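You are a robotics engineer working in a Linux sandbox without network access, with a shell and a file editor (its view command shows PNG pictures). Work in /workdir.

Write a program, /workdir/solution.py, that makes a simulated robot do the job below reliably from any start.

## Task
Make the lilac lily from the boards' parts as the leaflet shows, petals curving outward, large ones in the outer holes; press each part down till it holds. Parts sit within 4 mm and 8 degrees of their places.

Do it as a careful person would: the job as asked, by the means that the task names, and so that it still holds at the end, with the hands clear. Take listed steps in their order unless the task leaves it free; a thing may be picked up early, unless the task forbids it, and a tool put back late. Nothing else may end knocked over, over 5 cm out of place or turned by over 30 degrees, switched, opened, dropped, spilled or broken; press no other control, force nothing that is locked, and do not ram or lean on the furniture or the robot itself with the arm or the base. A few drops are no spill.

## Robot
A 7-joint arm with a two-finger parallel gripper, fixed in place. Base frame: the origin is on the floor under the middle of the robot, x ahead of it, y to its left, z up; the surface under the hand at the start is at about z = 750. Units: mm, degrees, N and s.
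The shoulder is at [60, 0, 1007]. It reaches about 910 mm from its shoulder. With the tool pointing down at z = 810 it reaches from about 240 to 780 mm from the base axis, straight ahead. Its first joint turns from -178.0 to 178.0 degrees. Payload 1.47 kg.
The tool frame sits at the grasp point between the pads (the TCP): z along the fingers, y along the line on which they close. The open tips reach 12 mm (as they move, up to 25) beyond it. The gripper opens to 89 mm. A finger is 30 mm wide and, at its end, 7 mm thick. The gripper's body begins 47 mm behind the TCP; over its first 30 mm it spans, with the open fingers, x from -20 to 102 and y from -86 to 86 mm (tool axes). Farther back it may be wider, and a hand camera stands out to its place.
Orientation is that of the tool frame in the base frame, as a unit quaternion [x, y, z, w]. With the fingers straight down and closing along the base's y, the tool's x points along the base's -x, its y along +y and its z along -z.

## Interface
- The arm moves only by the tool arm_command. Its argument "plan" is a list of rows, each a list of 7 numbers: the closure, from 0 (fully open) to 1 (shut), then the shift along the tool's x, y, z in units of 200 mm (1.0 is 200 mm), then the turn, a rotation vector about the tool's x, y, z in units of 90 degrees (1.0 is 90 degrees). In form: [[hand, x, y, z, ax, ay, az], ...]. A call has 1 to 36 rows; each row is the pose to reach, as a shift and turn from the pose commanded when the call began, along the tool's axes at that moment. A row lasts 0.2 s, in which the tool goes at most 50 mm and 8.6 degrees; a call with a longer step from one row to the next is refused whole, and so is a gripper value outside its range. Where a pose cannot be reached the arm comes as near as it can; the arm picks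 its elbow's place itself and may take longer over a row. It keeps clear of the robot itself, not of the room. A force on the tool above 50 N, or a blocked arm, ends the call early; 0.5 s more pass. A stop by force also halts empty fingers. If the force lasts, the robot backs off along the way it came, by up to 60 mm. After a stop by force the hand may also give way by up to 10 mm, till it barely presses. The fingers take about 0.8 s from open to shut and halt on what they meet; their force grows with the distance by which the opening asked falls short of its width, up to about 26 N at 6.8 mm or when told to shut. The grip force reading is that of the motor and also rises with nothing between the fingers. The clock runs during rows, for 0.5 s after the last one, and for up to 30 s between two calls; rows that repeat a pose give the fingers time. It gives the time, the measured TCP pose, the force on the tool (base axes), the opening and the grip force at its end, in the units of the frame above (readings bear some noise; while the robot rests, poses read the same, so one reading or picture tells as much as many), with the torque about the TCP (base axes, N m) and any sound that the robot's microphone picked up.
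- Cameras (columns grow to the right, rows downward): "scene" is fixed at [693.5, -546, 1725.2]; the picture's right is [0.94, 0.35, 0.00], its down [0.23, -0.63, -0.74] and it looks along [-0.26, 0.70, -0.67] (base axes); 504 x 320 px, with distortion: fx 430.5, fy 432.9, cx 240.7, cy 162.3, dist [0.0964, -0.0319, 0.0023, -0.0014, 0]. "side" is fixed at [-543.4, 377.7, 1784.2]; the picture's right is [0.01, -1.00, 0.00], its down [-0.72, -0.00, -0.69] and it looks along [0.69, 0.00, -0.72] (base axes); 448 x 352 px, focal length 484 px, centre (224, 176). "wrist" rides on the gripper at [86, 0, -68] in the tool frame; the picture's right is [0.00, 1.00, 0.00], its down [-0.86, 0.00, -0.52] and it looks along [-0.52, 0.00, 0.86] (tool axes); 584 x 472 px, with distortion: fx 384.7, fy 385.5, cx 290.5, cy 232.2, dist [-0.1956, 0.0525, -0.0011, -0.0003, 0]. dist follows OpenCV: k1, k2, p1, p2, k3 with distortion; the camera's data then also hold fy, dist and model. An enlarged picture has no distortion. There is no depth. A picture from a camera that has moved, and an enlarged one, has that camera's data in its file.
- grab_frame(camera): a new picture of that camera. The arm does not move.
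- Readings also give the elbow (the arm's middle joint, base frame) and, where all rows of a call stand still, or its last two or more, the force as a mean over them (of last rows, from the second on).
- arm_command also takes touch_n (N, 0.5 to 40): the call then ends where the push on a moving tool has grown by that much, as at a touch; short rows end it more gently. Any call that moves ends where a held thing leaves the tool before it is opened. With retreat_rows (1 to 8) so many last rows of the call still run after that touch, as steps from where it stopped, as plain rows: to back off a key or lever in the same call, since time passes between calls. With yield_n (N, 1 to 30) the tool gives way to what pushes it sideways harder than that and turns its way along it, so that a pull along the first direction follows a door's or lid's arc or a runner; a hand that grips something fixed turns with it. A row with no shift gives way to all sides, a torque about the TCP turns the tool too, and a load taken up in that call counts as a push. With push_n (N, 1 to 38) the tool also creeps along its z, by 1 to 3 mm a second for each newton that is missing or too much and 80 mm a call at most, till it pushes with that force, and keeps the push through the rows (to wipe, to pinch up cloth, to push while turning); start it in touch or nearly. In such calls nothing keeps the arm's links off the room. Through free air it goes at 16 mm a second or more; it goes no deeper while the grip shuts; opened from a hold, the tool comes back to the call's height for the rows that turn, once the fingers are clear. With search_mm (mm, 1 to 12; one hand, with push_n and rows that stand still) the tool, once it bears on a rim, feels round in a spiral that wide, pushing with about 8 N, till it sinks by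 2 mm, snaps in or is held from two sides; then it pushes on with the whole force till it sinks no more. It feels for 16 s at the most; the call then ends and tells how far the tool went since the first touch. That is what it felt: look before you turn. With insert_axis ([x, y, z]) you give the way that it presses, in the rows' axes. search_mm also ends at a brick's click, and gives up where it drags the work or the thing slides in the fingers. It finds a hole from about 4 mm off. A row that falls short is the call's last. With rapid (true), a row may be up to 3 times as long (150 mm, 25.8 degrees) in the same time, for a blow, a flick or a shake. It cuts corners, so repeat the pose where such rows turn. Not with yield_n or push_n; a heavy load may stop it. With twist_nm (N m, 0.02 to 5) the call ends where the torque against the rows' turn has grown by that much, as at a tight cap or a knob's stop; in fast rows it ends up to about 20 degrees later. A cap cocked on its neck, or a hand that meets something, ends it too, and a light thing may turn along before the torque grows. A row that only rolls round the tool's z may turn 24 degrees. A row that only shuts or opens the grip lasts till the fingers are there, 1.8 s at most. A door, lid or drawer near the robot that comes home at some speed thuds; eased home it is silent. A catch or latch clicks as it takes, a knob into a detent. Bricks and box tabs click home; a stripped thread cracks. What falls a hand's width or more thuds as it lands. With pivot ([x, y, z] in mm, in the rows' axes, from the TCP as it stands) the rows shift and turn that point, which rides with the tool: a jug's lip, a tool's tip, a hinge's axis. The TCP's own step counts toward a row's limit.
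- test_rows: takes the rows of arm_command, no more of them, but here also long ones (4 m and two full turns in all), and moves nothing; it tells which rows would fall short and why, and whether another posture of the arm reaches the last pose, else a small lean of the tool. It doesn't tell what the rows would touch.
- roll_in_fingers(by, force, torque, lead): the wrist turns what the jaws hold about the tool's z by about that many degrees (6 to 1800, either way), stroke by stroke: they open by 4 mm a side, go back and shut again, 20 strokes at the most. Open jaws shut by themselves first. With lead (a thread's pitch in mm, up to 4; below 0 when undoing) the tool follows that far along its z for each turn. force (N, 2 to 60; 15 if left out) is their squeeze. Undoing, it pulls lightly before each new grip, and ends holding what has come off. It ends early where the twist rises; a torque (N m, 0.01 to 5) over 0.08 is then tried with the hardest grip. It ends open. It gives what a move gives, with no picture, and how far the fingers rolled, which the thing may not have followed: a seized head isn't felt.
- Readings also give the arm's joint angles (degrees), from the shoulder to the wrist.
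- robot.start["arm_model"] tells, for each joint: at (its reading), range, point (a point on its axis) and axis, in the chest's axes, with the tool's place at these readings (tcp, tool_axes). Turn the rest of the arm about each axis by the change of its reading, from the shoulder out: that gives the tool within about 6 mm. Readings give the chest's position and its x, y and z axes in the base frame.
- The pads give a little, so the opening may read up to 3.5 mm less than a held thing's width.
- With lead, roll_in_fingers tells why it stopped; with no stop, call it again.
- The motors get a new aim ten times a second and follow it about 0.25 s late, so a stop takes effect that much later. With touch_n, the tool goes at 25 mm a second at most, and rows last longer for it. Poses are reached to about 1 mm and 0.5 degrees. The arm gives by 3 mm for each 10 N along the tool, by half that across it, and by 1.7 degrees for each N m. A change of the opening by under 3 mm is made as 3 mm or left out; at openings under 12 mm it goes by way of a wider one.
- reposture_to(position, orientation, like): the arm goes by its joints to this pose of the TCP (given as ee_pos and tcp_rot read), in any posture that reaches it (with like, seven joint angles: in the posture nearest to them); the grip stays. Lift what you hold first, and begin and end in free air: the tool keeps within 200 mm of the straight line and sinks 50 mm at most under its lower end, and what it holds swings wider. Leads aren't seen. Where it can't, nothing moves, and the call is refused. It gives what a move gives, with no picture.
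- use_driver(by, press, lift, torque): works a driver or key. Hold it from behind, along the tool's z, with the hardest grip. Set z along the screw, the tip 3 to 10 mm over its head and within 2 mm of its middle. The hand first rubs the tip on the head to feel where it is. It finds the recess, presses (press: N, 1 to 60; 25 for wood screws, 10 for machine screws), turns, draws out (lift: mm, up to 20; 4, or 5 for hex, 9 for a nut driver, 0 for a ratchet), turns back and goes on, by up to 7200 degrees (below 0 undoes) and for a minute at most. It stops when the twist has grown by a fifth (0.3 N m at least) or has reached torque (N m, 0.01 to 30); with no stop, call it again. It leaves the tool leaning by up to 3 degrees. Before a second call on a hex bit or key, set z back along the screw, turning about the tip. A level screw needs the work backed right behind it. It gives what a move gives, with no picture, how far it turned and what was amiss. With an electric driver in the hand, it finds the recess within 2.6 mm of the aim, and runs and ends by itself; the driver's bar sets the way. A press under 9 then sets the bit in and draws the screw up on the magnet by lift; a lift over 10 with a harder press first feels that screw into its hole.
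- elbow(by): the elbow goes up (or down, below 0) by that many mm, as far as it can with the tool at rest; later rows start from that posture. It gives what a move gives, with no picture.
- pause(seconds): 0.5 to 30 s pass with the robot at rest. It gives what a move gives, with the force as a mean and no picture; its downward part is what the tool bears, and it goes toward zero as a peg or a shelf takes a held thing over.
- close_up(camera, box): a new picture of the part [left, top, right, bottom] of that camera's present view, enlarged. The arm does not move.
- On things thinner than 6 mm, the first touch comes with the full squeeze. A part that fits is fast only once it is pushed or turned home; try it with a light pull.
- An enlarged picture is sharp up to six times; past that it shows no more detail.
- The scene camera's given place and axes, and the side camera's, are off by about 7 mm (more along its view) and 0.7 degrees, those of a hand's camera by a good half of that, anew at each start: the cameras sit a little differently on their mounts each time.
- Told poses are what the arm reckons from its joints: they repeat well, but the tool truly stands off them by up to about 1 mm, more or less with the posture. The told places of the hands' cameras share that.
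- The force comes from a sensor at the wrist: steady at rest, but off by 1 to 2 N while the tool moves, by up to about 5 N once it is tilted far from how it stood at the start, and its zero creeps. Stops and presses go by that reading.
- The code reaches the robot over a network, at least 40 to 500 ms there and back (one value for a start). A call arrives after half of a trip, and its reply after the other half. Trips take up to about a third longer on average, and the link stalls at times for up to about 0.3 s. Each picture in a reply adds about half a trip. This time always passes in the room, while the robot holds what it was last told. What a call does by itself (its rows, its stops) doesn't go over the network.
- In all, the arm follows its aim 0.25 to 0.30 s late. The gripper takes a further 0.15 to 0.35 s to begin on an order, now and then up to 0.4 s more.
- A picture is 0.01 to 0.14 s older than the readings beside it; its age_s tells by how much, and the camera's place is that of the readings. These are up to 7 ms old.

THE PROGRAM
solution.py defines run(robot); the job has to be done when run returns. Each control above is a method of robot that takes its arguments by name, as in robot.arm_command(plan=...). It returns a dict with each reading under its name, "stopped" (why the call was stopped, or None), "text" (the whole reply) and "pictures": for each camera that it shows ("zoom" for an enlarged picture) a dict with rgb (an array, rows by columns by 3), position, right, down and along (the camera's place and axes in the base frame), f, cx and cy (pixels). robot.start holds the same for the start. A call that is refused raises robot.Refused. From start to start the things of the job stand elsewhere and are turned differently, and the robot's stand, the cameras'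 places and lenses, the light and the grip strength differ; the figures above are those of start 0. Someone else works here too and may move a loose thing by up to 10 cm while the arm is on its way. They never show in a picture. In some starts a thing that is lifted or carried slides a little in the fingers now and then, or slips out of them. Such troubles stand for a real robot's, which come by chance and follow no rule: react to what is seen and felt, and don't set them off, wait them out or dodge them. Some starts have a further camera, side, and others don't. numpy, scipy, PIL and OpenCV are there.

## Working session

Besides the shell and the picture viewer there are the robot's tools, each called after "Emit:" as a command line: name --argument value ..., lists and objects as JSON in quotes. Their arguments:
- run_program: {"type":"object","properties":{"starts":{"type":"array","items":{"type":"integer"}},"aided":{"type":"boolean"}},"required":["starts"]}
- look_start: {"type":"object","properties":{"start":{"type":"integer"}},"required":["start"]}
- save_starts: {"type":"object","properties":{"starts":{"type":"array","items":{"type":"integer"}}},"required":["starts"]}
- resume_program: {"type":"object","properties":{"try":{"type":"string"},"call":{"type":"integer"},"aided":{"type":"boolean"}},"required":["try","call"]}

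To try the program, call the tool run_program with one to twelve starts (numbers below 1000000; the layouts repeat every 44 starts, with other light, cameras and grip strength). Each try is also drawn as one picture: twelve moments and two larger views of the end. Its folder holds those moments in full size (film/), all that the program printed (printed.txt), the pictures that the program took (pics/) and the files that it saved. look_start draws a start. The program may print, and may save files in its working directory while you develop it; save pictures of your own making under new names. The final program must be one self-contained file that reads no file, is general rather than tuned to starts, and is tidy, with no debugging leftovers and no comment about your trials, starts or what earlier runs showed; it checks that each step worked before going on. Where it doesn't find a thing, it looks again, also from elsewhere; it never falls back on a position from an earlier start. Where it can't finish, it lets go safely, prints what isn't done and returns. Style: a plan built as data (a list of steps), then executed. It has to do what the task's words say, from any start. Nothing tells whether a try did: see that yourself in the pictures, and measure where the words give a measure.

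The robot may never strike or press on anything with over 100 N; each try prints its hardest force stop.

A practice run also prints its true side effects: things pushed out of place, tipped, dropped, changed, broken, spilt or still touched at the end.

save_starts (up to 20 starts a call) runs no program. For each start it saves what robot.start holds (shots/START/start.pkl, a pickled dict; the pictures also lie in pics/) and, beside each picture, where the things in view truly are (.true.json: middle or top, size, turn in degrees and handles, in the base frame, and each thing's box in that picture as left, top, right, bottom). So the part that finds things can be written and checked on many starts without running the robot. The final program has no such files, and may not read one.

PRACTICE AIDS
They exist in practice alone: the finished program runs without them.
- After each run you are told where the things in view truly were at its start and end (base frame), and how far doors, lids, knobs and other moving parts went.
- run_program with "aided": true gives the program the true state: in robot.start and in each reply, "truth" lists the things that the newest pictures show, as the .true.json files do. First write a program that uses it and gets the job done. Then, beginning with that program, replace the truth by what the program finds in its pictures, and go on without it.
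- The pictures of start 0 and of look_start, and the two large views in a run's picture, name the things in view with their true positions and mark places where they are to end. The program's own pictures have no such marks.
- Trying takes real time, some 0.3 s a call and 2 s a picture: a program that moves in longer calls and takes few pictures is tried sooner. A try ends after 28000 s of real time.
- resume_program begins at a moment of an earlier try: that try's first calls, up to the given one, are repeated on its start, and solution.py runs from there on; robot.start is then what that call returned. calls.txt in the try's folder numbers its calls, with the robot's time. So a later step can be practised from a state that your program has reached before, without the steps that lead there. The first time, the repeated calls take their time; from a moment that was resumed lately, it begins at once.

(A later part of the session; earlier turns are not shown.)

```bash
cd /workdir; cat src/80*.py
```

```text
# ---------------------------------------------------------------- doing it

class Florist:
    """Carries out the steps."""

    def __init__(self, bench):
        self.bench, self.arm = bench, bench.arm
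        self.grip = self.lay_up = self.seen_opening = None
        self.measured = False
        self.tried_grips, self.placings = [], []

    def make_room(self, step):
        """Lays aside the petals that would be hard to grip once the flower stands beside them."""
        for _ in range(6):
            try:
                if not self.bench.held:
                    pick = next(filter(None, (self.clearing(step, part)
                                              for part in self.bench.loose_parts())), None)
                    if not pick:
                        return
                    self.pick_up(pick)
                self.put_down(step)
            except Setback as setback:
                print(f"making room: {setback}")

    def clearing(self, step, part):
        """The pick that takes a part out of the flower's way, if it has to go and can."""
        bench = self.bench
        if part.kind in BLADES and within(bench.the(HOLDER).middle, CROWDED - 20)(part.middle):
            later, now = (Planner(bench, step, part, in_bloom=in_bloom) for in_bloom in (True, False))
            pick = later.best_pick(later.stands(), [])
            if not pick or pick.cost > HANDY:
                return next(filter(None, (now.best_pick(seats, self.tried_grips)
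                                          for seats in now.rests(part.pose[2, :3]))), None)
        return None

    def carry_out(self, step):
        """Picks and places until a part is home."""
        self.tried_grips = []
        for _ in range(24):
            try:
                if not self.bench.held:
                    self.pick_up(self.choose_pick(step))
                if self.put_down(step):
                    return
            except Setback as setback:
                print(f"{step.part.name}: {setback}")
        raise Stuck(f"the {step.part.name} could not be put in its place")

    def choose_pick(self, step):
        """The pick that takes a part farthest without being awkward, or one that clears the way."""
        bench = self.bench
        parts = bench.locate(step.part)
        neighbours = [other for other in bench.loose_parts() if other not in parts
                      and any(Space(part.skin).part_gap(other.skin) < 30 for part in parts)]
        for candidates, leeway, budget in ((parts, ROOMY, HANDY + 20 * len(self.tried_grips)),
                                           (parts + neighbours, ROOMY, np.inf), (parts, TIGHT, np.inf)):
            planners = [Planner(bench, step, part, leeway) for part in candidates]
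            for choices in zip_longest(*(p.destinations(p.part.pose[2, :3]) for p in planners)):
                picks = [planner.best_pick(seats, self.tried_grips)
                         for planner, seats in zip(planners, choices)]
                picks = [pick for pick in picks if pick and (pick.cost < budget or not pick.seat.depth)]
                if picks:
                    return min(picks, key=lambda pick: pick.cost)
        raise Stuck(f"no {step.part.name} could be {'gripped' if parts else 'found'}")

    def pick_up(self, pick):
        bench, arm, part = self.bench, self.arm, pick.part
        self.grip, self.placings, self.seen_opening = pick.grip, [], None
        self.tried_grips.append(pick.grip)
        if not bench.travel(pick.posture):
            raise Setback("there is no way to it")
        bench.open_wide()
        before = part.skin
        match = Fit([part], bench.views(before), bench.things, NUDGED).solve(4)
        if match < part.kind.likely or length(part.skin - before).mean() > 6:
            self.tried_grips.pop()
            bench.look_again(part.kind.colour, before.mean(0))
            raise Setback("it was not where it had been seen")
        tool = pick_pose(part, pick.grip)[0]
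        sunk = 1.5 - min(hand_height(tool, pick.opening), hand_height(tool, closed_opening(pick.grip)))
        tool = shift(max(0, sunk) * Z) @ tool
        arm.fingers(pick.opening)
        came_near, unloaded = arm.move(tool @ shift(-35 * Z)), arm.force[2]
        if not (came_near and arm.move(tool, 4, touch_n=5)) and length((tool - arm.tool)[:3, 3]) > 3:
            self.lose(part, "the fingers met something")
        arm.fingers(pick.grip.shut)
        arm.rows(np.zeros((3, 6)))
        bench.things.remove(part)
        bench.held, self.measured, self.lay_up = part, bool(pick.seat.depth), part.pose[2, :3]
        part.pose, part.tool = arm.tool @ inverse(pick.grip.hold), arm.tool
        self.lift(tool, unloaded)
        self.check_hold()

    def lift(self, start, unloaded):
        """Lifts the gripped part, unless something heavier comes along."""
        arm = self.arm
        arm.move(shift(12 * Z) @ start, 5)
        if arm.force[2] < unloaded - 1.2:
            arm.move(start, 3, touch_n=12)
            self.lose(self.bench.held, "it is caught")
        if not arm.move(shift(LIFT * Z) @ start, 10):
            arm.move(shift(LIFT * Z) @ start, 10)

    def feels_part(self):
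        return self.arm.opening > 1.5 and self.arm.squeeze > 0.35

    def check_hold(self, also=np.zeros((0, 3))):
        """Makes sure that the part is in the fingers. If it is bound for a hole, measures how it
        sits there, and returns the views, which also show the given points."""
        bench, arm, part = self.bench, self.arm, self.bench.held
        part.follow(arm.tool)
        part.scale = scale = np.clip(arm.opening / self.grip.width, FLATTEST, 1)
        expected, views = part.pose, bench.views(np.vstack([part.skin, also])) if self.measured else []
        if self.seen_opening:
            unchanged = abs(arm.opening - self.seen_opening) < 2
            needed = 0.5 if unchanged else 0.7
        else:
            unchanged = abs(arm.opening - self.grip.width) < 2
            needed = part.kind.likely - 0.1 * self.feels_part()
        if views and self.fit_in_hand(views) > needed:
            self.seen_opening = arm.opening
            return views
        part.pose, part.scale = expected, scale
        if not self.feels_part():
            self.lose(part, "it is not in the fingers")
        if views and not unchanged:
            self.measured = False
            raise Setback("it sits askew in the fingers")
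        return views

    def fit_in_hand(self, views):
        """The part is squashed between the pads, and may have slid down or swivelled there."""
        bench, arm, part = self.bench, self.arm, self.bench.held
        downhill = np.degrees(np.arctan2(-arm.tool[2, 0], -arm.tool[2, 2]))
        pads = arm.tool @ shift(12 * Z) @ spin(1, downhill)
        slips = [pads @ shift(slide * Z) @ spin(1, swivel) @ inverse(pads) @ part.pose
                 for swivel in (0, 20, -20, 45, -45) for slide in (0, 12)]
        return best_fit(part, slips, views, bench.things, 8, pads=pads,
                        freedom=CARRIED if self.seen_opening else GRIPPED)

    @property
    def hold(self):
        """The tool's pose as seen from the foot of the held part."""
        return inverse(self.bench.held.foot) @ self.bench.held.tool

    def lose(self, part, why):
        """Lets go, and looks where the part is now."""
        self.let_go()
        self.bench.forget(part)
        self.bench.look_again(part.kind.colour, np.r_[part.middle[:2], TABLE + 20], 300)
        raise Setback(why)

    def put_down(self, step):
        """Takes the held part home if it can, else to where it can be gripped better."""
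        bench, arm, part = self.bench, self.arm, self.bench.held
        seat = self.carry(step)
        self.line_up(seat)
        snaps, unloaded = arm.snaps, arm.force[2]
        if seat.depth:
            self.insert(seat, unloaded)
        self.lower(seat, 3 * (self.grip.rolls and seat.depth > 0), 4, 3)
        if seat.final and step.press:
            self.press_home(seat, step.press, snaps, unloaded)
        snaps = arm.snaps
        self.let_go()
        if seat.final and arm.snaps >= snaps:
            bench.flower.append(part)
        self.inspect(part, seat, part in bench.flower and step.press > 0)
        return part in bench.flower

    def carry(self, step):
        """Carries the part to the best kind of seat that has not failed too often in this grip."""
        bench = self.bench
        bench.glance_at(bench.the(HOLDER), bench.fixed)
        planner = Planner(bench, step, bench.held, TIGHT)
        grip = self.grip._replace(lead=self.hold)
        for rank, seats in enumerate(planner.destinations(self.lay_up)):
            while seats and self.placings.count(rank) < 3 and (self.measured or not seats[0].depth):
                self.placings.append(rank)
                placing = planner.best_placing(seats, grip, self.arm.joints)
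                if not placing:
                    break
                try:
                    if bench.travel(placing.posture):
                        return placing.seat
                except Setback:
                    self.check_hold()
                    raise
                seats = [seat for seat in seats if seat is not placing.seat]
        self.set_down()
        self.lose(bench.held, "there was nowhere to take it")

    def set_down(self):
        """Lowers the held part till it rests on something."""
        arm, part = self.arm, self.bench.held
        part.follow(arm.tool)
        arm.move_by((TABLE + 2 - part.skin[:, 2].min()) * Z, 5, touch_n=3)

    def above(self, seat, height):
        return shift(height * Z) @ seat.pose @ self.hold

    def foot_offset(self, seat):
        return (self.arm.tool @ inverse(self.hold) - seat.pose)[:3, 3]

    def sight(self, seat):
        """Measures the held part and its seat in the same pictures."""
        bench, planned = self.bench, seat.pose
        around = np.vstack([thing.skin for thing in bench.group(seat.base)])
        views = self.check_hold(around[length(around - planned[:3, 3]) < 70])
        if seat.depth:
            bench.confirm(seat.base, views)
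        if length((seat.pose - planned)[:3, 3]) > 10:
            self.back_out(seat, "its seat has been moved")

    def line_up(self, seat):
        """Brings the part over the seat."""
        arm = self.arm
        for _ in range(4):
            self.sight(seat)
            goal = self.above(seat, seat.depth + HOVER)
            near = length((goal - arm.tool)[:3, 3]) < 30 and turn_between(goal, arm.tool) < 10
            if arm.move(goal, 5, touch_n=4) and near:
                return
        self.back_out(seat, "it could not be lined up")

    def lower(self, seat, height, force, step):
        """Goes down to a height over the seat, or to a touch; tells whether it got there."""
        self.arm.move_by((height - self.foot_offset(seat)[2]) * Z, step, touch_n=force)
        return self.foot_offset(seat)[2] < height + 2

    def insert(self, seat, unloaded):
        """Starts the part on its way in, and looks that it is in.

        Feeling round for a hole drags a board along, so there it is left to a second try.
        """
        arm, may_feel = self.arm, seat.final or self.placings[-1] in self.placings[:-1]
        self.lower(seat, seat.depth - 9, 3, 2)
        for options in ({}, {"search_mm": 4})[:1 + may_feel]:
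            if self.foot_offset(seat)[2] > seat.depth - 4:
                arm.press(6, unloaded, **options)
        self.sight(seat)
        offset = self.foot_offset(seat)
        if offset[2] > seat.depth - 4 or length(offset[:2]) > 6:
            self.back_out(seat, "it did not find the hole")

    def press_home(self, seat, force, snaps, unloaded):
        """Presses till the part snaps in; if nothing is heard, tries it with a light pull."""
        arm = self.arm
        for more in (0, 8):
            if arm.snaps == snaps:
                arm.press(force + more, unloaded)
        pressed = arm.tool
        if arm.snaps == snaps:
            if arm.move_by(8 * Z, 1, touch_n=5):
                self.back_out(seat, "it did not snap in")
            arm.move(pressed, 3)

    def back_out(self, seat, why):
        self.arm.move_by((seat.depth + HOVER + 20 - self.foot_offset(seat)[2]) * Z, 10)
        raise Setback(why)

    def let_go(self):
        """Opens the fingers and draws the hand back till it is clear."""
        bench, arm, part = self.bench, self.arm, self.bench.held
        if part:
            part.pose, part.scale = arm.tool @ inverse(self.hold), 1.0
            bench.things.append(part)
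            bench.held = None
        arm.fingers(max(arm.asked, release_opening(self.grip)))
        arm.move(arm.aim @ shift(-bench.space().way_out(arm.tool, arm.opening) * Z), 12)

    def inspect(self, part, seat, fast):
        """Looks where a part has ended up that was let go on a seat. One that is fast cannot be gone."""
        bench, spot = self.bench, apply(seat.pose, part.kind.shape.middle)
        poses, clearly = [seat.pose, part.pose], part.kind.likely + 0.2
        bench.open_wide()
        views = bench.views(np.vstack([surroundings(spot, 75), part.skin]))
        if seat.depth:
            bench.confirm(seat.base, views)
            poses += [seat.pose @ spin(2, yaw) for yaw in range(0, 360, 20) if not fast]
        if coloured_share(views, part.kind.colour, part.skin)[1].mean() < 1.7:
            views = bench.look_at(spot, 230, views)
        match = best_fit(part, poses, views, bench.things)
        if match < clearly:
            part.pose, views = seat.pose, bench.survey(spot, 280)
            bench.find_again(seat.base, views)
            match = best_fit(part, [seat.pose, *poses], views, bench.things)
        if fast and match < clearly:
            part.pose = seat.pose
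        elif match < part.kind.likely:
            bench.forget(part)
            bench.find_parts(part.kind.colour, views, spot, 170)
        askew = turn_between(part.pose, seat.pose) if part.kind in BLADES else between(part.pose[:3, 2], Z)
        if part in bench.flower and (askew > 7 or length((part.pose - seat.pose)[:3, 3]) > 4):
            bench.flower.remove(part)

    def review(self):
        """Looks at the flower from several sides, whether all its petals are still there."""
        bench = self.bench
        views = bench.survey(bench.the(CALYX).middle, 300)
        bench.find_again(bench.the(HOLDER), views)
        for petal in [part for part in bench.flower if part.kind in BLADES]:
            share, count = coloured_share(views, lilac, petal.skin)
            if (share * count).sum() < 0.4 * count.sum():
                bench.forget(petal)

    def withdraw(self, step):
        """Lays down what is still held, and takes the hand clear."""
        bench, arm = self.bench, self.arm
        self.measured, self.placings = False, []
        with suppress(Setback, Stuck):
            if bench.held:
                self.put_down(step)
        if bench.held:
            self.set_down()
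            self.let_go()
        with suppress(Setback):
            bench.travel(tucked(arm.joints))
```

```bash
cd /workdir; cat src/40*.py src/50*.py
```

```text
# ---------------------------------------------------------------- free space

class Setback(Exception):
    """Something did not go as planned, and can be tried again."""


class Stuck(Exception):
    """There is no way to go on."""


def hand_height(tool, opening):
    low, high, margin = hand_boxes(opening)
    up = tool[2, :3] * [1, -np.sign(tool[2, 1]), 1]
    return (tool[2, 3] + np.minimum(low * up, high * up).sum(1) - TABLE - 2 * margin).min()


class Space:
    """Tells how much room the hand, the arm and a carried part have among given points."""

    def __init__(self, points):
        self.points, self.columns = points, points.T.copy()
        self.tree = cKDTree(points)

    def hand_gap(self, tool, opening, sweep=0, closing=False):
        """With sweep, also on the way in along the tool's z; with closing, also between the pads."""
        low, high, margin = hand_boxes(opening)
        low[:, 2] -= sweep
        if closing:
            low[0, 1] = -high[0, 1]
        x, y, z = tool[:3, :3].T @ self.columns - (tool[:3, 3] @ tool[:3, :3])[:, None]
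        y = abs(y)
        near = (z < 45) & (y < 115) & (abs(x) < np.where(z < -22, 140, 35))
        gaps = [np.maximum(low[:, k, None] - v[near], v[near] - high[:, k, None])
                for k, v in enumerate((x, y, z))]
        return (np.maximum(np.maximum(*gaps[:2]), gaps[2]) - margin[:, None]).min(initial=20)

    def hand_room(self, tool, opening, sweep=0, closing=False):
        height = hand_height(tool, opening)
        return height if height < 0 else min(height, self.hand_gap(tool, opening, sweep, closing))

    def way_out(self, tool, opening):
        """How far the hand has to draw back to be clear."""
        return next((back for back in range(20, 110, 10) if self.hand_gap(
            tool @ shift(-back * Z), opening, closing=True) > 13), 110)

    def arm_room(self, q):
        tool, elbow, wrist = forward(q)
        centres = np.stack([tool[..., :3, 3] - back * tool[..., :3, 2] for back in (180, 245)]
                           + [wrist + t * (elbow - wrist) for t in np.linspace(0, 1, 6)], -2)
        reach = self.tree.query(centres, distance_upper_bound=120)[0]
        radii = np.r_[52, 55, 70, 60, 70, 80, 90, 90]
        return (np.minimum(reach, centres[..., 2] - TABLE - 15) - radii).min(-1)

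    def part_gap(self, points):
        return self.tree.query(points, distance_upper_bound=40)[0].min(initial=40)

    def part_room(self, points):
        return min(self.part_gap(points), points[:, 2].min() - TABLE)

    def posture(self, tool, near, then=()):
        """Good joint angles for a pose, from which straight moves reach the poses that follow."""
        options = postures(tool)
        if len(options):
            options = options[self.arm_room(options) > 12]
        cost = awkwardness(options) + 0.1 * abs(options - near).sum(1)
        for q in options[cost.argsort()[:9:4]]:
            end = q
            for goal in then:
                end = track(end, goal)
                if end is None or self.arm_room(end) < 5 or abs(end - q).max() > 50:
                    break
            else:
                return q
        return None

    def room_along(self, start, end, opening, load):
        q = np.linspace(start, end, int(np.ceil(abs(end - start).max() / 2.5)) + 1)
        room = self.arm_room(q).min()
        for tool in forward(q)[0]:
            room = min(room, self.hand_room(tool, opening, closing=True))
            if load is not None:
                room = min(room, self.part_room(apply(tool, load)))
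            if room < 0:
                break
        return room

    def route(self, start, end, opening, load=None, hazard=None):
        """Postures to go through, by the shortest way that has room and is safe for a load."""
        stops = np.array([start, end, *detours(start), *detours(end)])
        rooms = np.array([self.room_along(q, q, opening, load) for q in stops])
        wanted = (np.minimum.outer(rooms, rooms) - 2).clip(1, 15)
        legs = abs(stops[:, None] - stops).max(-1)
        if load is not None:
            legs *= 1 + hazard(stops[:, None], stops, load.mean(0)) / 30
        legs += 25 * (1 - np.eye(len(stops))) + 4 * (15 - wanted)
        queue, reached = [(0, 0, [0])], set()
        while queue:
            _, cost, way = heappop(queue)
            before, last = ([0] + way)[-2:]
            if last not in reached and self.room_along(
                    stops[before], stops[last], opening, load) > wanted[before, last]:
                if last == 1:
                    return list(stops[way[1:]])
                reached.add(last)
                for stop, leg in enumerate(legs[last]):
                    rest = abs(stops[stop] - end).max() + 25 * (stop != 1)
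                    heappush(queue, (cost + leg + rest, cost + leg, way + [stop]))
        return None


def detours(q):
    """Postures with the tool drawn back, aside, up or in from where it is."""
    tool = forward(q)[0]
    inward = -unit(tool[:3, 3] * [1, 1, 0])
    offsets = [-80 * tool[:3, 2], *(spin(2, range(60, 360, 60))[:, :3, :3] @ inward * 80)]
    offsets += [max(0, TABLE + height - tool[2, 3]) * Z + way * inward
                for height, way in product((0, 170, 260, 370), (0, 70, 160, -70))]
    found = [track(q, shift(offset) @ tool) for offset in np.unique(np.round(offsets), axis=0)]
    return [tucked(q)] + [other for other in found if other is not None and other is not q]


def tucked(q):
    return np.array([heading(forward(q)[0][:3, 3] - SHOULDER), 0, 0, 90, 0, 90, q[6]])


# ---------------------------------------------------------------- the arm

class Arm:
    """The robot's controls, in poses of the base frame."""

    def __init__(self, robot):
        self.robot = robot
        self.snaps = 0
        self.read(robot.start, np.eye(4))
        self.asked = self.opening

    def read(self, reply, aim):
        self.reply = reply
        self.tool = frame(Rotation.from_quat(reply["tcp_rot"]).as_matrix(), reply["ee_pos"])
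        arrived = length((aim - self.tool)[:3, 3]) < 2.5 and turn_between(aim, self.tool) < 1.5
        self.aim = aim if arrived and not reply.get("stopped") else self.tool
        self.joints = np.array(reply["joint angles"], float)
        self.force = np.array(reply["ft_force"], float)
        self.opening, self.squeeze = reply["gripper_width"], reply["gripper_force"]
        self.snaps += str(reply.get("heard")).count("snap") - str(reply.get("heard")).count("pop")

    def rows(self, motions, **options):
        closure = float(np.clip(1 - self.asked / OPEN, 0, 1))
        plan = [[closure, *(motion / [200, 200, 200, 90, 90, 90]).tolist()] for motion in motions]
        self.read(self.robot.arm_command(plan=plan, **options), self.aim @ twist(motions[-1]))
        return not self.reply["stopped"]

    def fingers(self, opening):
        if opening != self.asked:
            self.asked = opening
            self.rows(np.zeros((1, 6)))

    def move(self, goal, step=30, **options):
        """Goes straight to a pose, by so many mm a row; tells whether nothing stopped it."""
        motion = untwist(inverse(self.aim) @ goal)
        count = int(min(36, max(length(motion[:3]) / step, length(motion[3:]) / 7.5) + 1))
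        return self.rows(np.outer(np.arange(1, count + 1) / count, motion), **options)

    def move_by(self, offset, step=30, **options):
        return self.move(shift(offset) @ self.aim, step, **options)

    def press(self, force, unloaded, **options):
        """Presses down, then eases off; `unloaded` is the upward force that is read in free air."""
        self.rows(np.zeros((6, 6)), push_n=float(np.clip(force + unloaded, 1, 38)),
                  insert_axis=(-self.tool[2, :3]).tolist(), **options)
        for _ in range(4):
            if self.force[2] - unloaded > 4:
                self.move_by((self.force[2] - unloaded) / 3.2 * Z)
        self.aim = self.tool

    def swing(self, q, splits=2):
        """Goes by the joints, in halves where the whole way is too curved or is refused."""
        if abs(q - self.joints).max() < 0.5:
            return True
        tools = forward(np.linspace(self.joints, q, 15))[0]
        path, goal = tools[:, :3, 3], tools[-1]
        sag = min(path[0, 2], path[-1, 2]) - path[:, 2].min()
        bow = length(path - np.linspace(path[0], path[-1], 15)).max()
        if sag < 35 and bow < 150:
            try:
                self.read(self.robot.reposture_to(
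                    position=goal[:3, 3].tolist(), like=q.tolist(),
                    orientation=Rotation.from_matrix(goal[:3, :3]).as_quat().tolist()), goal)
                return not self.reply["stopped"]
            except self.robot.Refused:
                pass
        if not splits:
            end = track(self.joints, goal)
            return end is not None and abs(end - q).max() < 20 and self.move(goal, 45)
        return self.swing((self.joints + q) / 2, splits - 1) and self.swing(q, splits - 1)


class Camera:
    """Takes views with one of the robot's cameras."""

    def __init__(self, arm, name):
        self.arm, self.name, self.lens = arm, name, arm.robot.start["pictures"][name]
        self.fixed = name != "wrist"
        self.mount = np.eye(4)
        self.doubt = np.array((8, 8, 15, 1, 1, 1) if self.fixed else (4, 4, 6, 0.5, 0.5, 0.5))

    @property
    def told(self):
        return camera_pose(self.lens) if self.fixed else self.arm.tool @ CAMERA

    def box_around(self, points):
        lens, size = self.lens, np.array(self.lens["rgb"].shape[1::-1])
        seen = apply(inverse(self.told @ self.mount), points)
        rays = (seen[:, :2] / np.maximum(seen[:, 2:], 1)).clip(-1, 1)
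        bulge = np.polyval([*lens.get("dist", [0, 0])[1::-1], 1], length(rays) ** 2)
        pixels = (rays * bulge[:, None] * lens["f"] + [lens["cx"], lens["cy"]]).clip(0, size)
        half = (np.ptp(pixels, axis=0) / 2 + (8 if self.fixed else 45)).clip(size / 12, size / 2)
        middle = ((pixels.min(0) + pixels.max(0)) / 2).clip(half, size - half)
        return np.r_[middle - half, middle + half].astype(int).tolist()

    def view(self, points, screens=np.zeros((0, 4))):
        """A view enlarged to the points; `screens` are balls that may stand in the way."""
        arm = self.arm
        reply = arm.robot.close_up(camera=self.name, box=self.box_around(points))
        view = View(reply["pictures"]["zoom"], self.told, self.mount, points.mean(0))
        view.mark_hand(arm.tool, hand_corners(arm.opening)[:, :None if self.fixed else 4])
        if self.fixed:
            view.mark_balls(np.vstack([arm_balls(arm.joints), screens]))
        return view


# ---------------------------------------------------------------- what is on the table

def board_pattern(x, y):
    return 2 * ((abs(x) < 120) & (abs(y) < 75)) - 1 * ((abs(x) < 140) & (abs(y) < 95))


def holder_pattern(x, y):
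    return 2 * (np.hypot(x, y) < 55) - 1 * (np.hypot(x, y) < 75)


def leaflet_pattern(x, y):
    return (y < 90) * (2 * ((abs(x) < 140 + 0.15 * y) & (y > 0)) - 1 * ((abs(x) < 175) & (y > -30)))


def within(centre, radius):
    return lambda points: length((points - centre)[..., :2]) < radius


def surroundings(point, radius):
    """Points that mark out a flat space around a point."""
    return np.vstack([point + spin(2, range(0, 360, 30))[:, :3, :3] @ [radius, 0, z] for z in (-20, 60)])


def viewpoints(point, distance, tool, views):
    """Tool poses that look at a point; those that are handy and unlike earlier views cost least."""
    bearing, elevation, roll = np.array(list(product(
        range(0, 360, 30), (82, 70, 58, 46, 34), range(0, 360, 30)))).T
    cameras = (shift(point) @ spin(2, bearing) @ spin(1, 270 - elevation) @ spin(2, roll)
               @ shift(-distance * Z))
    tools = cameras @ inverse(CAMERA)
    cost = between(tools[:, :3, 2], -Z) + 0.15 * turn_between(tools, tool)
    for view in views:
        cost += 4 * np.maximum(0, 48 - between(cameras[:, :3, 2], point - view.pose[:3, 3]))
    return zip(cost, tools)


def cheapest(options, judge, patience):
    """Judges (cost, ...) options, cheap ones first, until so many have passed; returns the best."""
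    passed = []
    for option in sorted(options, key=lambda option: option[0]):
        if len(passed) == patience or any(best.cost < option[0] + 3 for best in passed):
            break
        passed += filter(None, [judge(*option)])
    return min(passed, key=lambda best: best.cost, default=None)


Stance = namedtuple("Stance", "cost posture")

# In the frame of the row of boards (x to the right, y to the back): the room that is left to the craft
# supplies and the desk lamp around the work place, and the spots inside it where a part may be laid.
KEEP_OUT = np.vstack([Shape().box((-700, 215, 0), (800, 500, 45), 20).skin,
                      Shape().box((520, -130, 0), (800, 215, 45), 20).skin,
                      Shape().turned([(160, 290), (160, 480)], 48).skin[::7] + [-550, 270, 0]])
RESTING_SPOTS = np.array([(x, y, 0) for x, y in product(range(-480, 331, 30), range(-30, 141, 17))
                          if x > -290 or y < 60])
BLOOM = Shape().turned([(70, 90), (85, 270)], 32).skin[::3]     # the finished flower over its holder
NARROW = 25     # the opening of empty fingers where there is little room


class Bench:
    """Keeps track of the things on the table, and takes the hand safely among them."""

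    def __init__(self, robot, kinds):
        self.arm = Arm(robot)
        self.kinds = kinds
        self.wrist = Camera(self.arm, "wrist")
        self.fixed = [Camera(self.arm, name) for name in robot.start["pictures"] if name != "wrist"]
        self.things, self.flower = [], []
        self.held = self.lost_at = self.row = None
        self.leaflet = self.keep_out = np.zeros((0, 3))
        tops = [camera.lens["position"] for camera in self.fixed]
        self.masts = np.vstack([np.linspace([*top[:2], TABLE], top, 60) for top in tops])

    def the(self, kind):
        return next(thing for thing in self.flower + self.things if thing.kind is kind)

    def loose_parts(self):
        return [thing for thing in self.things
                if thing.kind.freedom is LOOSE and thing not in self.flower]

    def space(self, without=(), in_bloom=False):
        return Space(np.vstack([self.masts, self.leaflet, self.keep_out]
                               + [apply(thing.pose, BLOOM) for thing in self.flower[:in_bloom]]
                               + [thing.skin for thing in self.things if thing not in without]))

    def brink(self, points):
        """How far into the strip along the table's near edge a part may land that falls from the points."""
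        local = apply(inverse(self.row), points)
        return (0.3 * local[..., 2] - local[..., 1] - 40).clip(0)

    def hazard(self, start, end, middle):
        """The same on average for a held part's middle, on the way between two postures."""
        tools = forward(np.linspace(start, end, 9))[0]
        return self.brink(tools[..., :3, :3] @ middle + tools[..., :3, 3]).mean(0)

    def travel(self, q):
        """Goes to a posture; tells whether there was a way."""
        arm = self.arm
        load = apply(inverse(self.held.tool), self.held.skin[::5]) if self.held else None
        space = self.space()
        if not self.held and arm.asked > NARROW + 10 and (
                space.hand_room(forward(q)[0], arm.opening) < 15
                or not space.route(arm.joints, q, arm.opening)):
            arm.fingers(NARROW)

        def room(tool):
            posture = track(arm.joints, tool)
            return -np.inf if posture is None else space.room_along(posture, posture, arm.opening, load)

        for _ in range(3):
            way = space.route(arm.joints, q, arm.opening, load, self.hazard)
            if way or room(arm.tool) > 15:
                break
            arm.move(max((shift(40 * unit(step)) @ arm.aim for step in (
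                -arm.aim[:3, 2], Z, Z + X, Z - X, Z + Y, Z - Y)), key=room), 5, touch_n=5)
        if way and not all(arm.swing(posture) for posture in way):
            raise Setback("the arm was stopped on its way")
        return bool(way)

    def open_wide(self):
        """Takes empty fingers out of the camera's view as far as there is room."""
        arm, space = self.arm, self.space()
        for opening in (OPEN, 65, 45):
            if not self.held and arm.asked < opening - 5 and space.hand_room(arm.tool, opening) > 6:
                arm.fingers(opening)

    def views(self, points, cameras=None):
        """Views of the points as the arm stands, by all cameras unless some are named."""
        screens = np.c_[self.leaflet, np.full(len(self.leaflet), 12)]
        views = [camera.view(points, screens) for camera in cameras or [self.wrist, *self.fixed]]
        if self.held:
            self.held.follow(self.arm.tool)
            for view in views:
                view.hidden |= cv2.dilate(view.silhouette(self.held), None,
                                          iterations=int(2 * view.scale) + 1)
        return views

    def look_at(self, point, distance, views=()):
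        """The given views and, if the arm can take it, one more from another side."""
        arm, space = self.arm, self.space()

        def judge(cost, tool):
            if tool[2, 3] > TABLE + 150 and space.hand_room(tool, OPEN, closing=True) > 15:
                q = space.posture(tool, arm.joints)
                if q is not None and awkwardness(q) < 30:
                    return Stance(cost + 0.2 * abs(q - arm.joints).max(), q)

        stance = cheapest(viewpoints(point, distance, arm.tool, views), judge, 12)
        if stance and self.travel(stance.posture):
            self.open_wide()
            return [*views, *self.views(surroundings(point, distance), [self.wrist])]
        return list(views)

    def overview(self, bearings):
        views = []
        for bearing in sorted(bearings, reverse=bool(heading(self.arm.tool[:3, 3]) > 15)):
            camera = spin(2, bearing) @ shift([450, 0, TABLE + 480]) @ spin(1, 170) @ spin(2, -90)
            q = self.space().posture(camera @ inverse(CAMERA), self.arm.joints)
            if q is not None and self.travel(q):
                views += self.views(surroundings(apply(camera, 480 * Z), 600), [self.wrist])
        return views

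    def take_stock(self):
        """Finds the boards, the holder and the leaflet, then the parts around the boards."""
        for bearings in ((-22, 12, 46), (-45, -15, 15, 45, 75), (-60, -30, 0, 30, 60, 90)):
            views = self.overview(bearings)
            if self.find_furniture(views):
                break
        else:
            raise Setback("the boards, the holder and the leaflet were not all found")
        boards = sorted(self.things[:2], key=lambda b: length(b.middle - self.arm.tool[:3, 3]))
        surveys = []
        for board, other in (boards, boards[::-1]):
            surveys.append(self.survey(board.middle, 400))
            views += surveys[-1] + self.views(np.vstack([other.skin, self.the(HOLDER).skin]), self.fixed)
        for board, survey in zip(boards, surveys):
            self.find_again(board, survey[:-len(self.fixed)])
        calibrate([self.wrist], self.things, [v for v in views if v.mount is self.wrist.mount], 10)
        for camera in self.fixed:
            aim_roughly(camera.mount, boards, views)
        calibrate([self.wrist, *self.fixed], self.things, views, 10)
        for board, survey in zip(boards, surveys):
            for colour in (lilac,) if board.kind is PETAL_BOARD else (green, white):
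                self.find_parts(colour, survey, board.middle, 270)
        calibrate([self.wrist, *self.fixed], self.things, views, 3)

    def find_furniture(self, views):
        """The petal board is to the left, the stem board to the right, the leaflet behind them."""
        in_reach, yaws = within(0, 850), range(0, 180, 4)
        score, first = find_patch(views, wood, 8, board_pattern, yaws, in_reach)
        if score < 0.3:
            return False
        score, second = find_patch(views, wood, 8, board_pattern, yaws, lambda points: (
            within(first[:3, 3], 650)(points) & ~within(first[:3, 3], 280)(points)
            & in_reach(points) & ~within(0, 300)(points)))
        if score < 0.3:
            return False
        right, left = sorted([first, second], key=lambda pose: heading(pose[:3, 3]))
        row = shift((left + right)[:3, 3] / 2) @ spin(2, heading((right - left)[:3, 3]))
        score, holder = find_patch(views, pale, 16, holder_pattern, [0], within(row[:3, 3], 230))
        other_score, leaflet = find_patch(
            views, pale, 0, leaflet_pattern, heading(row[:3, 0]) + np.arange(-24, 25, 3),
            within(apply(row, 200 * Y), 220))
        if min(score, other_score) < 0.4:
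            return False
        left, right = (pose @ spin(2, 180 * (pose[:3, 0] @ row[:3, 0] < 0)) for pose in (left, right))
        self.flower = [Thing(HOLDER, holder)]
        self.things = [Thing(PETAL_BOARD, left), Thing(STEM_BOARD, right), *self.flower]
        self.leaflet = apply(leaflet @ spin(0, -30), Shape().box((-152, -5, 0), (152, 10, 420), 12).skin)
        self.row, self.keep_out = row, apply(row, KEEP_OUT)
        return True

    def survey(self, point, distance):
        """Three views from the wrist, then one from each fixed camera."""
        views = []
        for _ in range(3):
            views = self.look_at(point, distance, views)
        return views + self.views(surroundings(point, 0.6 * distance), self.fixed)

    def group(self, thing):
        """A thing and all that is fast to it."""
        fast = [other for other in self.flower if other.kind is not LEAVES]
        return fast if thing in fast else [thing]

    def confirm(self, base, views):
        """Refines the place of a board or of the flower; searches for it unless it is clearly there."""
        if Fit(self.group(base), views, self.things, SETTLED).solve(4) < 0.55:
            self.glance_at(base)

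    def find_again(self, base, views):
        """Searches for a board, or for the flower, around where it was."""
        moved = self.flower if base in self.flower else [base]
        base, before = moved[0], Fit(moved, views, self.things, SETTLED)
        before.equations(1)
        if before.match > 0.6:
            return
        height, pattern = (16, holder_pattern) if base.kind is HOLDER else (8, board_pattern)
        yaws = heading(base.pose[:3, 0]) + np.arange(-44, 45, 4)
        score, found = find_patch(views, base.kind.colour, height, pattern, yaws,
                                  within(base.middle, 130))
        turns = range(-60, 61, 20) if len(moved) > 2 else [0]
        changes = [np.eye(4)] + [(shift((found - base.pose)[:3, 3]) @ about(base.middle, spin(2, yaw))
                                  if base.kind is HOLDER else found @ inverse(base.pose))
                                 for yaw in turns if score > 0.3]
        trials = [[Thing(thing.kind, change @ thing.pose) for thing in moved] for change in changes]
        others = [thing for thing in self.things if thing not in moved]
        best = max((Fit(trial, views, others + trial) for trial in trials), key=lambda fit: fit.solve(10))
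        if best.match > base.kind.likely and best.matched > 1.2 * before.matched + 20:
            for thing, copy in zip(moved, best.things):
                thing.pose = copy.pose

    def glance_at(self, base, cameras=None):
        """Looks, as the arm stands, whether a board or the flower has been moved."""
        group = self.group(base)
        points = np.vstack([surroundings(group[0].middle, 160), *(thing.skin for thing in group)])
        self.find_again(base, self.views(points, cameras))

    def forget(self, part):
        self.things.remove(part)
        self.flower = [thing for thing in self.flower if thing is not part]
        self.lost_at = part.middle

    def find_parts(self, colour, views, centre, radius):
        """Checks the known parts of a colour near a spot, and looks there for the missing ones."""
        for part in self.loose_parts():
            if part.kind.colour is colour and within(centre, radius)(part.middle):
                shown = coloured_share(views, colour, part.skin)[1] > 1
                if shown.mean() > 0.7 and Fit([part], views, self.things).solve() < part.kind.likely:
                    self.forget(part)
        stand = self.the(STEM_BOARD)
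        for kind, hole in zip((STEM, STAMENS), stand.kind.shape.holes):
            part = Thing(kind, stand.pose @ shift([*hole[:2], 8]))
            if kind in self.missing(colour) and Fit([part], views, self.things).solve() > kind.likely:
                self.things.append(part)
        if self.missing(colour):
            self.things += discover(self.missing(colour), views, centre, radius, self.things)

    def missing(self, colour):
        kinds = [kind for kind in self.kinds if kind.colour is colour]
        for thing in self.things:
            if thing.kind in kinds:
                kinds.remove(thing.kind)
        return kinds

    def look_again(self, colour, spot, distance=260):
        views = self.survey(spot, distance)
        if len(views) > 1:
            for base in self.things[:3]:
                if within(spot, 130)(base.skin).mean() > 0.3:
                    self.find_again(base, views)
            self.find_parts(colour, views, spot, 0.6 * distance)

    def locate(self, kind):
        """The loose parts of a kind. If none is known, searches ever farther afield."""
        home, other = self.the(PETAL_BOARD), self.the(STEM_BOARD)
        if kind.colour is not lilac:
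            home, other = other, home
        spots = [] if self.lost_at is None else [self.lost_at]
        spots += [home.middle, self.the(HOLDER).middle,
                  *apply(home.pose, list(product((-150, 150), (110, -110), [0]))), other.middle]
        for spot in spots:
            if not any(part.kind is kind for part in self.loose_parts()):
                self.look_again(kind.colour, np.r_[spot[:2], TABLE + 20], 330)
        return [part for part in self.loose_parts() if part.kind is kind]
```

```bash
cd /workdir; cat src/60*.py src/70*.py src/90*.py
```

```text
# ---------------------------------------------------------------- ways to hold the parts

# hold: the tool's pose in the part's frame. lead: the same from its foot, once it is squeezed.
# shut: the opening that is asked for. rolls: the fingers turn the part square to them as they close.
# serves: the most that it is good for.
Grip = namedtuple("Grip", "hold lead width shut rolls serves cost")
MOVE, STAND, HOME = range(3)
BLADES = {LARGE: LARGE_BLADE, SMALL: SMALL_BLADE}
FLATTEST = 0.48


def between_pads(points, tool, opening):
    """Those points, in the tool frame, that the pads would close on."""
    local = apply(inverse(tool), points)
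    behind_tips = tip_depth(opening) - local[:, 2]
    return local[(abs(local[:, 0]) < 15) & (behind_tips > 0) & (behind_tips < 38)]


def grips_at(kind, site, leans, depths, shut=0.0, rolls=False, serves=HOME, cost=0):
    """Grips that close along a site's y, lean from its -z and reach beyond it by the depths."""
    grips = []
    for lean, depth, flip in product(leans, depths, (0, 180)):
        tool = site @ spin(1, 180 + lean) @ spin(2, flip) @ shift((depth - tip_depth(16)) * Z)
        across = between_pads(kind.shape.skin, tool @ shift(rolls * (19 - depth) * Z), 16)[:, 1]
        width = np.ptp(across)
        hold = tool @ shift([0, across.min() + width / 2, tip_depth(16) - tip_depth(width)])
        lead = inverse(Thing(kind, np.eye(4), hold, FLATTEST).foot) @ hold
        grips.append(Grip(hold, lead, width, shut * width, rolls, serves,
                          cost + 1.5 * (max(depths) - depth)))
    return grips


def face_site(blade, station):
    spine, normal = blade_spine(blade)
    return shift(spine[station]) @ aligning(-Y, normal[station])


def edge_site(blade, station):
    return shift(apply(face_site(blade, station), -4 * Y)) @ spin(2, 90)


def both_ways(*angles):
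    return sorted({sign * angle for angle in angles for sign in (1, -1)})


def round_grips(kind, height, leans, depths, **how):
    return [grip for yaw in range(0, 180, 15) for grip in grips_at(
        kind, shift(height * Z) @ spin(2, yaw), both_ways(*leans), depths, **how)]


def petal_grips(kind, edges, reach):
    """A petal is pressed home by its edges; the pads have to reach so far over its widest place."""
    blade, grips = BLADES[kind], []
    for station in (3, 4, 5, 6, 7, 9):
        depths = [depth for depth in range(-6, 9, 2) if depth + blade.widths[station] > 7]
        grips += grips_at(kind, face_site(blade, station), both_ways(55, 65, 75, 90, 115), depths,
                          rolls=True, serves=STAND if station < 9 else MOVE, cost=4 * abs(station - 5))
    for station in edges:
        for grip in grips_at(kind, edge_site(blade, station), range(-150, 151, 15), (2, 5, 8, 11, 14)):
            x, _, z = apply(inverse(grip.hold), edge_site(blade, 7)[:3, 3])
            cover = min(tip_depth(grip.width) - z, 19 - abs(x))
            grips.append(grip._replace(serves=HOME if cover > reach else STAND,
                                       cost=2.5 * max(0, 12 - cover)))
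    return grips


def leaf_grips():
    """The leaf pair is held lightly, as its bore closes in a firm grip."""
    grips = grips_at(LEAVES, shift(10 * Z), both_ways(0, 15, 30, 45, 150, 180), (-4, -1, 2, 5), shut=0.87)
    grips = [grip for grip in grips if grip.width < 15]
    for yaw in (90, -90):
        grips += grips_at(LEAVES, spin(2, yaw) @ face_site(LEAF_BLADE, 5), both_ways(70, 90),
                          (0, 3, 6, 9), shut=0.55, rolls=True, cost=20)
    return grips


def rough_grips(part):
    """Firm grips on any stretch of a part as it lies, to take it to where it can be gripped well."""
    shape, level, grips = part.kind.shape, frame(part.pose[:3, :3].T), []
    for point, yaw, tilt in product(shape.sample(14), range(0, 180, 30), (0, 30, -30)):
        site = shift(point) @ level @ spin(2, yaw) @ spin(0, tilt)
        for grip in grips_at(part.kind, site, both_ways(0, 25, 50), (5, 9), serves=MOVE):
            _, y, z = between_pads(shape.skin, grip.hold, grip.width).T
            contact = max(z[side * y > (side * y).max() - 1.5].min() for side in (1, -1))
            bite = tip_depth(grip.width) - contact
            if grip.width < 50 and bite > 1:
                grips.append(grip._replace(cost=20 + grip.width + 6 * max(0, 7 - bite)))
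    return grips


GRIP_MAKERS = {
    STEM: lambda: (round_grips(STEM, 122, (0, 15, 30), [12])
                   + round_grips(STEM, 67, (45, 55, 65), range(-4, 9, 2), cost=15)),
    LEAVES: leaf_grips,
    CALYX: lambda: round_grips(CALYX, 28, (0, 15, 30, 45, 60, 90, 135, 180), (5, 9)),
    LARGE: lambda: petal_grips(LARGE, (4, 6, 7, 8, 9), 9),
    SMALL: lambda: petal_grips(SMALL, (5, 7, 8, 9), -2),
    STAMENS: lambda: round_grips(STAMENS, 92, (0, 15, 30, 45, 55), range(-3, 13, 3))}


@lru_cache
def grips_of(kind):
    return GRIP_MAKERS[kind]()


# ---------------------------------------------------------------- choosing grips and seats

HOVER = 10      # the gap over a seat at which a part is lined up
LIFT = 60       # a part is lifted by this much before it is carried
APPROACH = 70   # the hand takes a last look from this far behind a grip
HANDY = 105     # a pick that costs more than this is awkward
CROWDED = 260   # within this distance the flower may be in the hand's way

# play: the fingers open at least this much wider than a part. room: the least gap around the hand.
Leeway = namedtuple("Leeway", "play room")
ROOMY, TIGHT = Leeway(8, 1.5), Leeway(4, 0.2)


class Seat(namedtuple("Seat", "base spot turn depth final cost", defaults=[0, False, 0])):
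    """A place for a part on a base; the part goes on or in by `depth`."""

    @property
    def pose(self):
        base = self.base.pose
        return shift(apply(base, self.spot)) @ spin(2, heading(base[:3, 0])) @ self.turn


Pick = namedtuple("Pick", "cost part grip opening posture seat")
Placing = namedtuple("Placing", "cost seat posture")

# Which way may be up, in a part's own frame, when it is set on the table; the handiest ways first.
# From the last of them, petals and leaves tip over onto their sides.
PETAL_RESTS = [[(1, -0.45, 0.3), (-1, -0.45, 0.3), (0, -1, 0.6)],
               [(side * x, y, z) for side in (1, -1)
                for x, y, z in ((1, 0.3, -0.1), (0.8, 0.4, 0.5), (0.5, 0.3, 0.8))]]
RESTS = {LARGE: PETAL_RESTS, SMALL: PETAL_RESTS, CALYX: [[Z], [X, Y, -X, -Y]],
         LEAVES: [[Z], [(0, 1, 0.25), (0, -1, 0.25)], [(1, 0, 0.1), (-1, 0, 0.1)]]}


def pick_pose(part, grip):
    """Where the tool goes for a grip, and how wide the part is between the fingers there."""
    tool, skin = part.pose @ grip.hold, part.skin
    if grip.rolls:
        pinched = apply(tool, between_pads(skin, tool, grip.width))
        roll = untwist(aligning(tool[:3, 1], tool[:3, 1] * [1, 1, 0]))
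        tool = about(pinched[pinched[:, 2].argmin()], twist(roll / max(1, length(roll) / 50))) @ tool
    local = apply(inverse(tool), skin)
    across = np.r_[0, local[(abs(local[:, 0]) < 17) & (local[:, 2] < tip_depth(16) + 2), 1]]
    return tool @ shift((across.min() + across.max()) / 2 * Y), min(np.ptp(across), OPEN - ROOMY.play)


def closed_opening(grip):
    return max(grip.shut, 0.7 * grip.width)


def release_opening(grip):
    return grip.width + (24 if grip.rolls else 5)


class Planner:
    """Finds a grip on a part and a seat for it that the arm has room and reach for."""

    def __init__(self, bench, step, part, leeway=ROOMY, in_bloom=False):
        self.bench, self.step, self.part, self.leeway = bench, step, part, leeway
        points = bench.space([part], in_bloom).points
        x, y, z = apply(inverse(part.pose), points).T
        pin = (np.hypot(x, y) < 5) & (z > 3) & (z < 19) & (part.kind is LEAVES)
        self.space, self.on_pin = Space(points[~pin]), pin.any()
        self.homeless, self.trials = set(), 0
        self.own = Space(part.kind.shape.skin)

    def destinations(self, up):
        """Lists of seats, best first, for a part that lay with `up` on top."""
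        yield self.final_seats() if self.part.kind is self.step.part else []
        yield [] if self.part.kind in (LEAVES, CALYX) else self.stands()
        yield from self.rests(up)

    def rests(self, up):
        handier = True
        for ups in RESTS.get(self.part.kind, []):
            handier = handier and between(np.array(ups), up).min() > 45
            yield sum(map(self.free_spots, ups), []) if handier else []
        yield self.free_spots(up)

    def final_seats(self):
        step, bench = self.step, self.bench
        base = bench.the(step.base)
        offset = heading(bench.the(step.facing).pose[:3, 0]) - heading(base.pose[:3, 0])
        seats = [Seat(base, spot, spin(2, offset + yaw), step.depth, True) for spot, yaw in step.places]
        taken = [thing.pose[:3, 3] for thing in bench.things
                 if thing.kind is step.part and thing is not self.part]
        return [seat for seat in seats if all(length(seat.pose[:3, 3] - at) > 12 for at in taken)]

    def stands(self):
        """The free holes of the boards."""
        seats, skin = [], self.own.points[::5]
        for base in map(self.bench.the, (STEM_BOARD, PETAL_BOARD)):
            around = self.bench.space([self.part, base])
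            holes = [Seat(base, hole - 15 * Z, spin(2, yaw), 16.5)
                     for hole in base.kind.shape.holes for yaw in range(0, 360, 20)]
            seats += [seat for seat in holes if around.part_gap(apply(seat.pose, skin)) > 8]
        return seats

    def free_spots(self, up):
        """Spots on the bare table, beside and between the boards."""
        base, turn = self.bench.the(PETAL_BOARD), aligning(up, Z) @ shift(-self.part.kind.shape.middle)
        turn = shift(-apply(turn, self.own.points)[:, 2].min() * Z) @ turn
        places = apply(self.bench.row, RESTING_SPOTS)
        beside, overhead = (self.space.tree.query(places + height * Z)[0] for height in (0, 150))
        cost = (0.1 * abs(length(places[:, :2]) - 520) - beside.clip(0, 70) - 0.4 * overhead.clip(0, 120)
                - 0.3 * length(places - self.bench.the(HOLDER).middle).clip(0, CROWDED)
                - 0.3 * RESTING_SPOTS[:, 1].clip(None, 30) + 0.03 * length(places - self.part.middle))
        spots = apply(inverse(base.pose), places)
        seats = [Seat(base, spot + drop * Z, spin(2, yaw) @ turn, cost=drop)
                 for spot in spots[cost.argsort()[:4:3]] for drop in (1, 12, 25) for yaw in range(0, 360, 45)]
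        return [seat._replace(cost=seat.cost + 25 * max(0, self.foot_first(seat.pose) + 0.4))
                for seat in seats]

    def foot_first(self, pose):
        """How much a part's foot points at the robot; so laid, it is hard to grip for standing it up."""
        return unit(pose[:3, :3] @ self.part.kind.shape.middle)[:2] @ unit(pose[:2, 3])

    @cached_property
    def rough_grips(self):
        return rough_grips(self.part)

    def best_pick(self, seats, avoid):
        """The best grip on the part for these seats, if possible unlike those to avoid."""
        if not seats:
            return None
        part, ups = self.part, np.unique(np.round([seat.turn[2, :3] for seat in seats], 3), axis=0)
        grips = [grip for grip in grips_of(part.kind) + ([] if seats[0].depth else self.rough_grips)
                 if self.suits(grip, seats[0])]
        holds, rolls = np.array([grip.hold for grip in grips]), [grip.rolls for grip in grips]
        tools = part.pose @ holds
        first, slant = between(tools[:, :3, 2], -Z), abs(tools[:, 2, 1])
        last = between(holds[:, None, :3, 2], -ups).min(1)
        hides_foot = (holds[:, :3, 0] * holds[:, :3, 3]).sum(1) > 5
        tries = sum(turn_between(holds, other.hold) < 12 for other in avoid)
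        costs = ([grip.cost for grip in grips] + 0.15 * first + (first - 48).clip(0) + 0.3 * last
                 + (last - 60).clip(0) + 25 * slant ** 2 + 25 * hides_foot * bool(seats[0].depth)
                 + 25 * tries)
        usable = (first < 65) & (last < 100) & (slant < np.where(rolls, 0.85, 0.7)) & (tries < 4)
        self.trials = 0
        return cheapest([(costs[k], grips[k]) for k in np.flatnonzero(usable)],
                        lambda cost, grip: self.pick(cost, grip, part, seats), 4)

    def suits(self, grip, seat):
        clamps_pin = self.on_pin and grip.shut < 0.8 * grip.width
        return grip.serves >= (HOME if seat.final else STAND if seat.depth else MOVE) and not clamps_pin

    def pick(self, cost, grip, part, seats):
        if id(grip) in self.homeless if seats[0].final else self.trials > 600:
            return None
        space, (tool, width), (play, least) = self.space, pick_pose(part, grip), self.leeway
        opening, shut, joints = width + play, closed_opening(grip), self.bench.arm.joints
        if min(hand_height(tool, opening), hand_height(tool, shut)) < 1.5:
            return None
        room = space.hand_gap(tool, opening, APPROACH, closing=part.kind is not LEAVES)
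        if (room < least or space.hand_gap(tool, shut) < least
                or self.own.hand_gap(inverse(part.pose) @ tool, opening) < least):
            return None
        posture = space.posture(tool @ shift(-APPROACH * Z), joints, [tool, shift(LIFT * Z) @ tool])
        if posture is None:
            return None
        placing = self.best_placing(seats, grip, posture, 2)
        if not placing:
            self.homeless.update([id(grip)] * seats[0].final)
            return None
        if not any(space.route(posture, q, NARROW) for q in (tucked(posture), joints)):
            self.trials += 50
            return None
        cost += (2 * max(0, 4 - room) + 0.3 * awkwardness(posture) + 0.02 * abs(posture - joints).max()
                 + placing.cost)
        wider = min(OPEN, opening + 6)
        has_room = space.hand_gap(tool, wider, APPROACH) >= min(room, 4) and hand_height(tool, wider) > 1
        return Pick(cost, part, grip, wider if has_room else opening, posture, placing.seat)

    def best_placing(self, seats, grip, posture, patience=6):
        options, start = [], forward(posture)[0]
        for seat in seats:
            tool = seat.pose @ grip.lead
            backward = -tool[:2, 2] @ unit(tool[:2, 3])
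            if self.suits(grip, seat) and (seat.depth or abs(tool[2, 1]) < 0.85):
                brink = self.bench.brink(apply(seat.pose, self.part.kind.shape.middle))
                options.append((15 * max(0, backward + 0.3) + 0.02 * turn_between(tool, start) + 0.1 * brink
                                + 0.015 * length((tool - start)[:3, 3]) + seat.cost, seat, tool))
        return cheapest(options, lambda *option: self.placing(*option, grip, posture), patience)

    def placing(self, cost, seat, tool, grip, near):
        space, opening, hover = self.space, release_opening(grip), shift((seat.depth + HOVER) * Z)
        height, least = hand_height(tool, opening), self.leeway.room
        if height < least or not len(postures(hover @ tool)):
            return None
        self.trials += 1
        room = space.hand_gap(tool, opening, APPROACH)
        if (room < least or space.hand_gap(hover @ tool, grip.width) < least
                or space.posture(hover @ tool, near, [tool]) is None):
            return None
        cost += 4 * max(0, 6 - room) + 0.8 * max(0, 25 - height) * bool(seat.depth)
        back = max(space.way_out(tool, opening), self.own.way_out(grip.lead, opening))
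        skin, inward = apply(hover @ seat.pose, self.own.points[::4]), -unit(tool[:3, 3] * [1, 1, 0])
        for entry in (20 * Z, 45 * Z, 20 * Z + 60 * inward, 20 * Z + 70 * seat.pose[:3, 1],
                      75 * Z + 60 * inward, 80 * Z):
            way = np.linspace(0.2, 1, 9)[:, None, None] * entry + skin
            start = shift(entry) @ hover @ tool
            if (space.part_room(way[-1]) > 15 and space.hand_room(start, grip.width) > 15
                    and space.part_room(way.reshape(-1, 3)) > 2):
                posture = space.posture(start, near, [hover @ tool, tool, tool @ shift(-back * Z)])
                if posture is not None:
                    cost += 0.3 * awkwardness(posture) + 0.02 * abs(posture - near).max()
                    return Placing(cost, seat, posture)
        return None


# ---------------------------------------------------------------- the plan

# A part goes on a base, in one of the places (spot on the base, turn from the thing it is facing),
# goes on or in by depth, and is pressed with so many newtons till it snaps; with 0, it slides home.
Step = namedtuple("Step", "part base facing places depth press")


def any_turn(height, every=15):
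    return [(height * Z, yaw) for yaw in range(0, 360, every)]


def curving_outward(radius, first):
    return [(spot, heading(spot) - 90) for spot in ring(radius, first, 20.5)]


PLAN = [Step(STEM, HOLDER, HOLDER, any_turn(20), 30, 22),
        Step(LEAVES, STEM, STEM, any_turn(75), 65, 0),
        Step(CALYX, STEM, LEAVES, any_turn(126, 60), 14, 26),
        *[Step(LARGE, CALYX, CALYX, curving_outward(16.5, 90), 17.5, 16)] * 3,
        *[Step(SMALL, CALYX, CALYX, curving_outward(10.5, 30), 17.5, 16)] * 3,
        Step(STAMENS, CALYX, CALYX, any_turn(20.5), 17.5, 16)]


def outstanding(bench):
    """The steps whose parts are not in the flower."""
    built = [thing.kind for thing in bench.flower]
    return [step for k, step in enumerate(PLAN) if PLAN[:k + 1].count(step) > built.count(step.part)]


def run(robot):
    bench = Bench(robot, [step.part for step in PLAN])
    florist, step = Florist(bench), PLAN[0]
    try:
        bench.take_stock()
        florist.make_room(step)
        for _ in range(3):
            for step in outstanding(bench):
                florist.carry_out(step)
            florist.review()
            if not outstanding(bench):
                break
    except (Setback, Stuck) as trouble:
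        print(trouble)
    florist.withdraw(step)
    if outstanding(bench):
        print("Not done:", ", ".join(step.part.name for step in outstanding(bench)))
    else:
        print("The lily is complete.")
```

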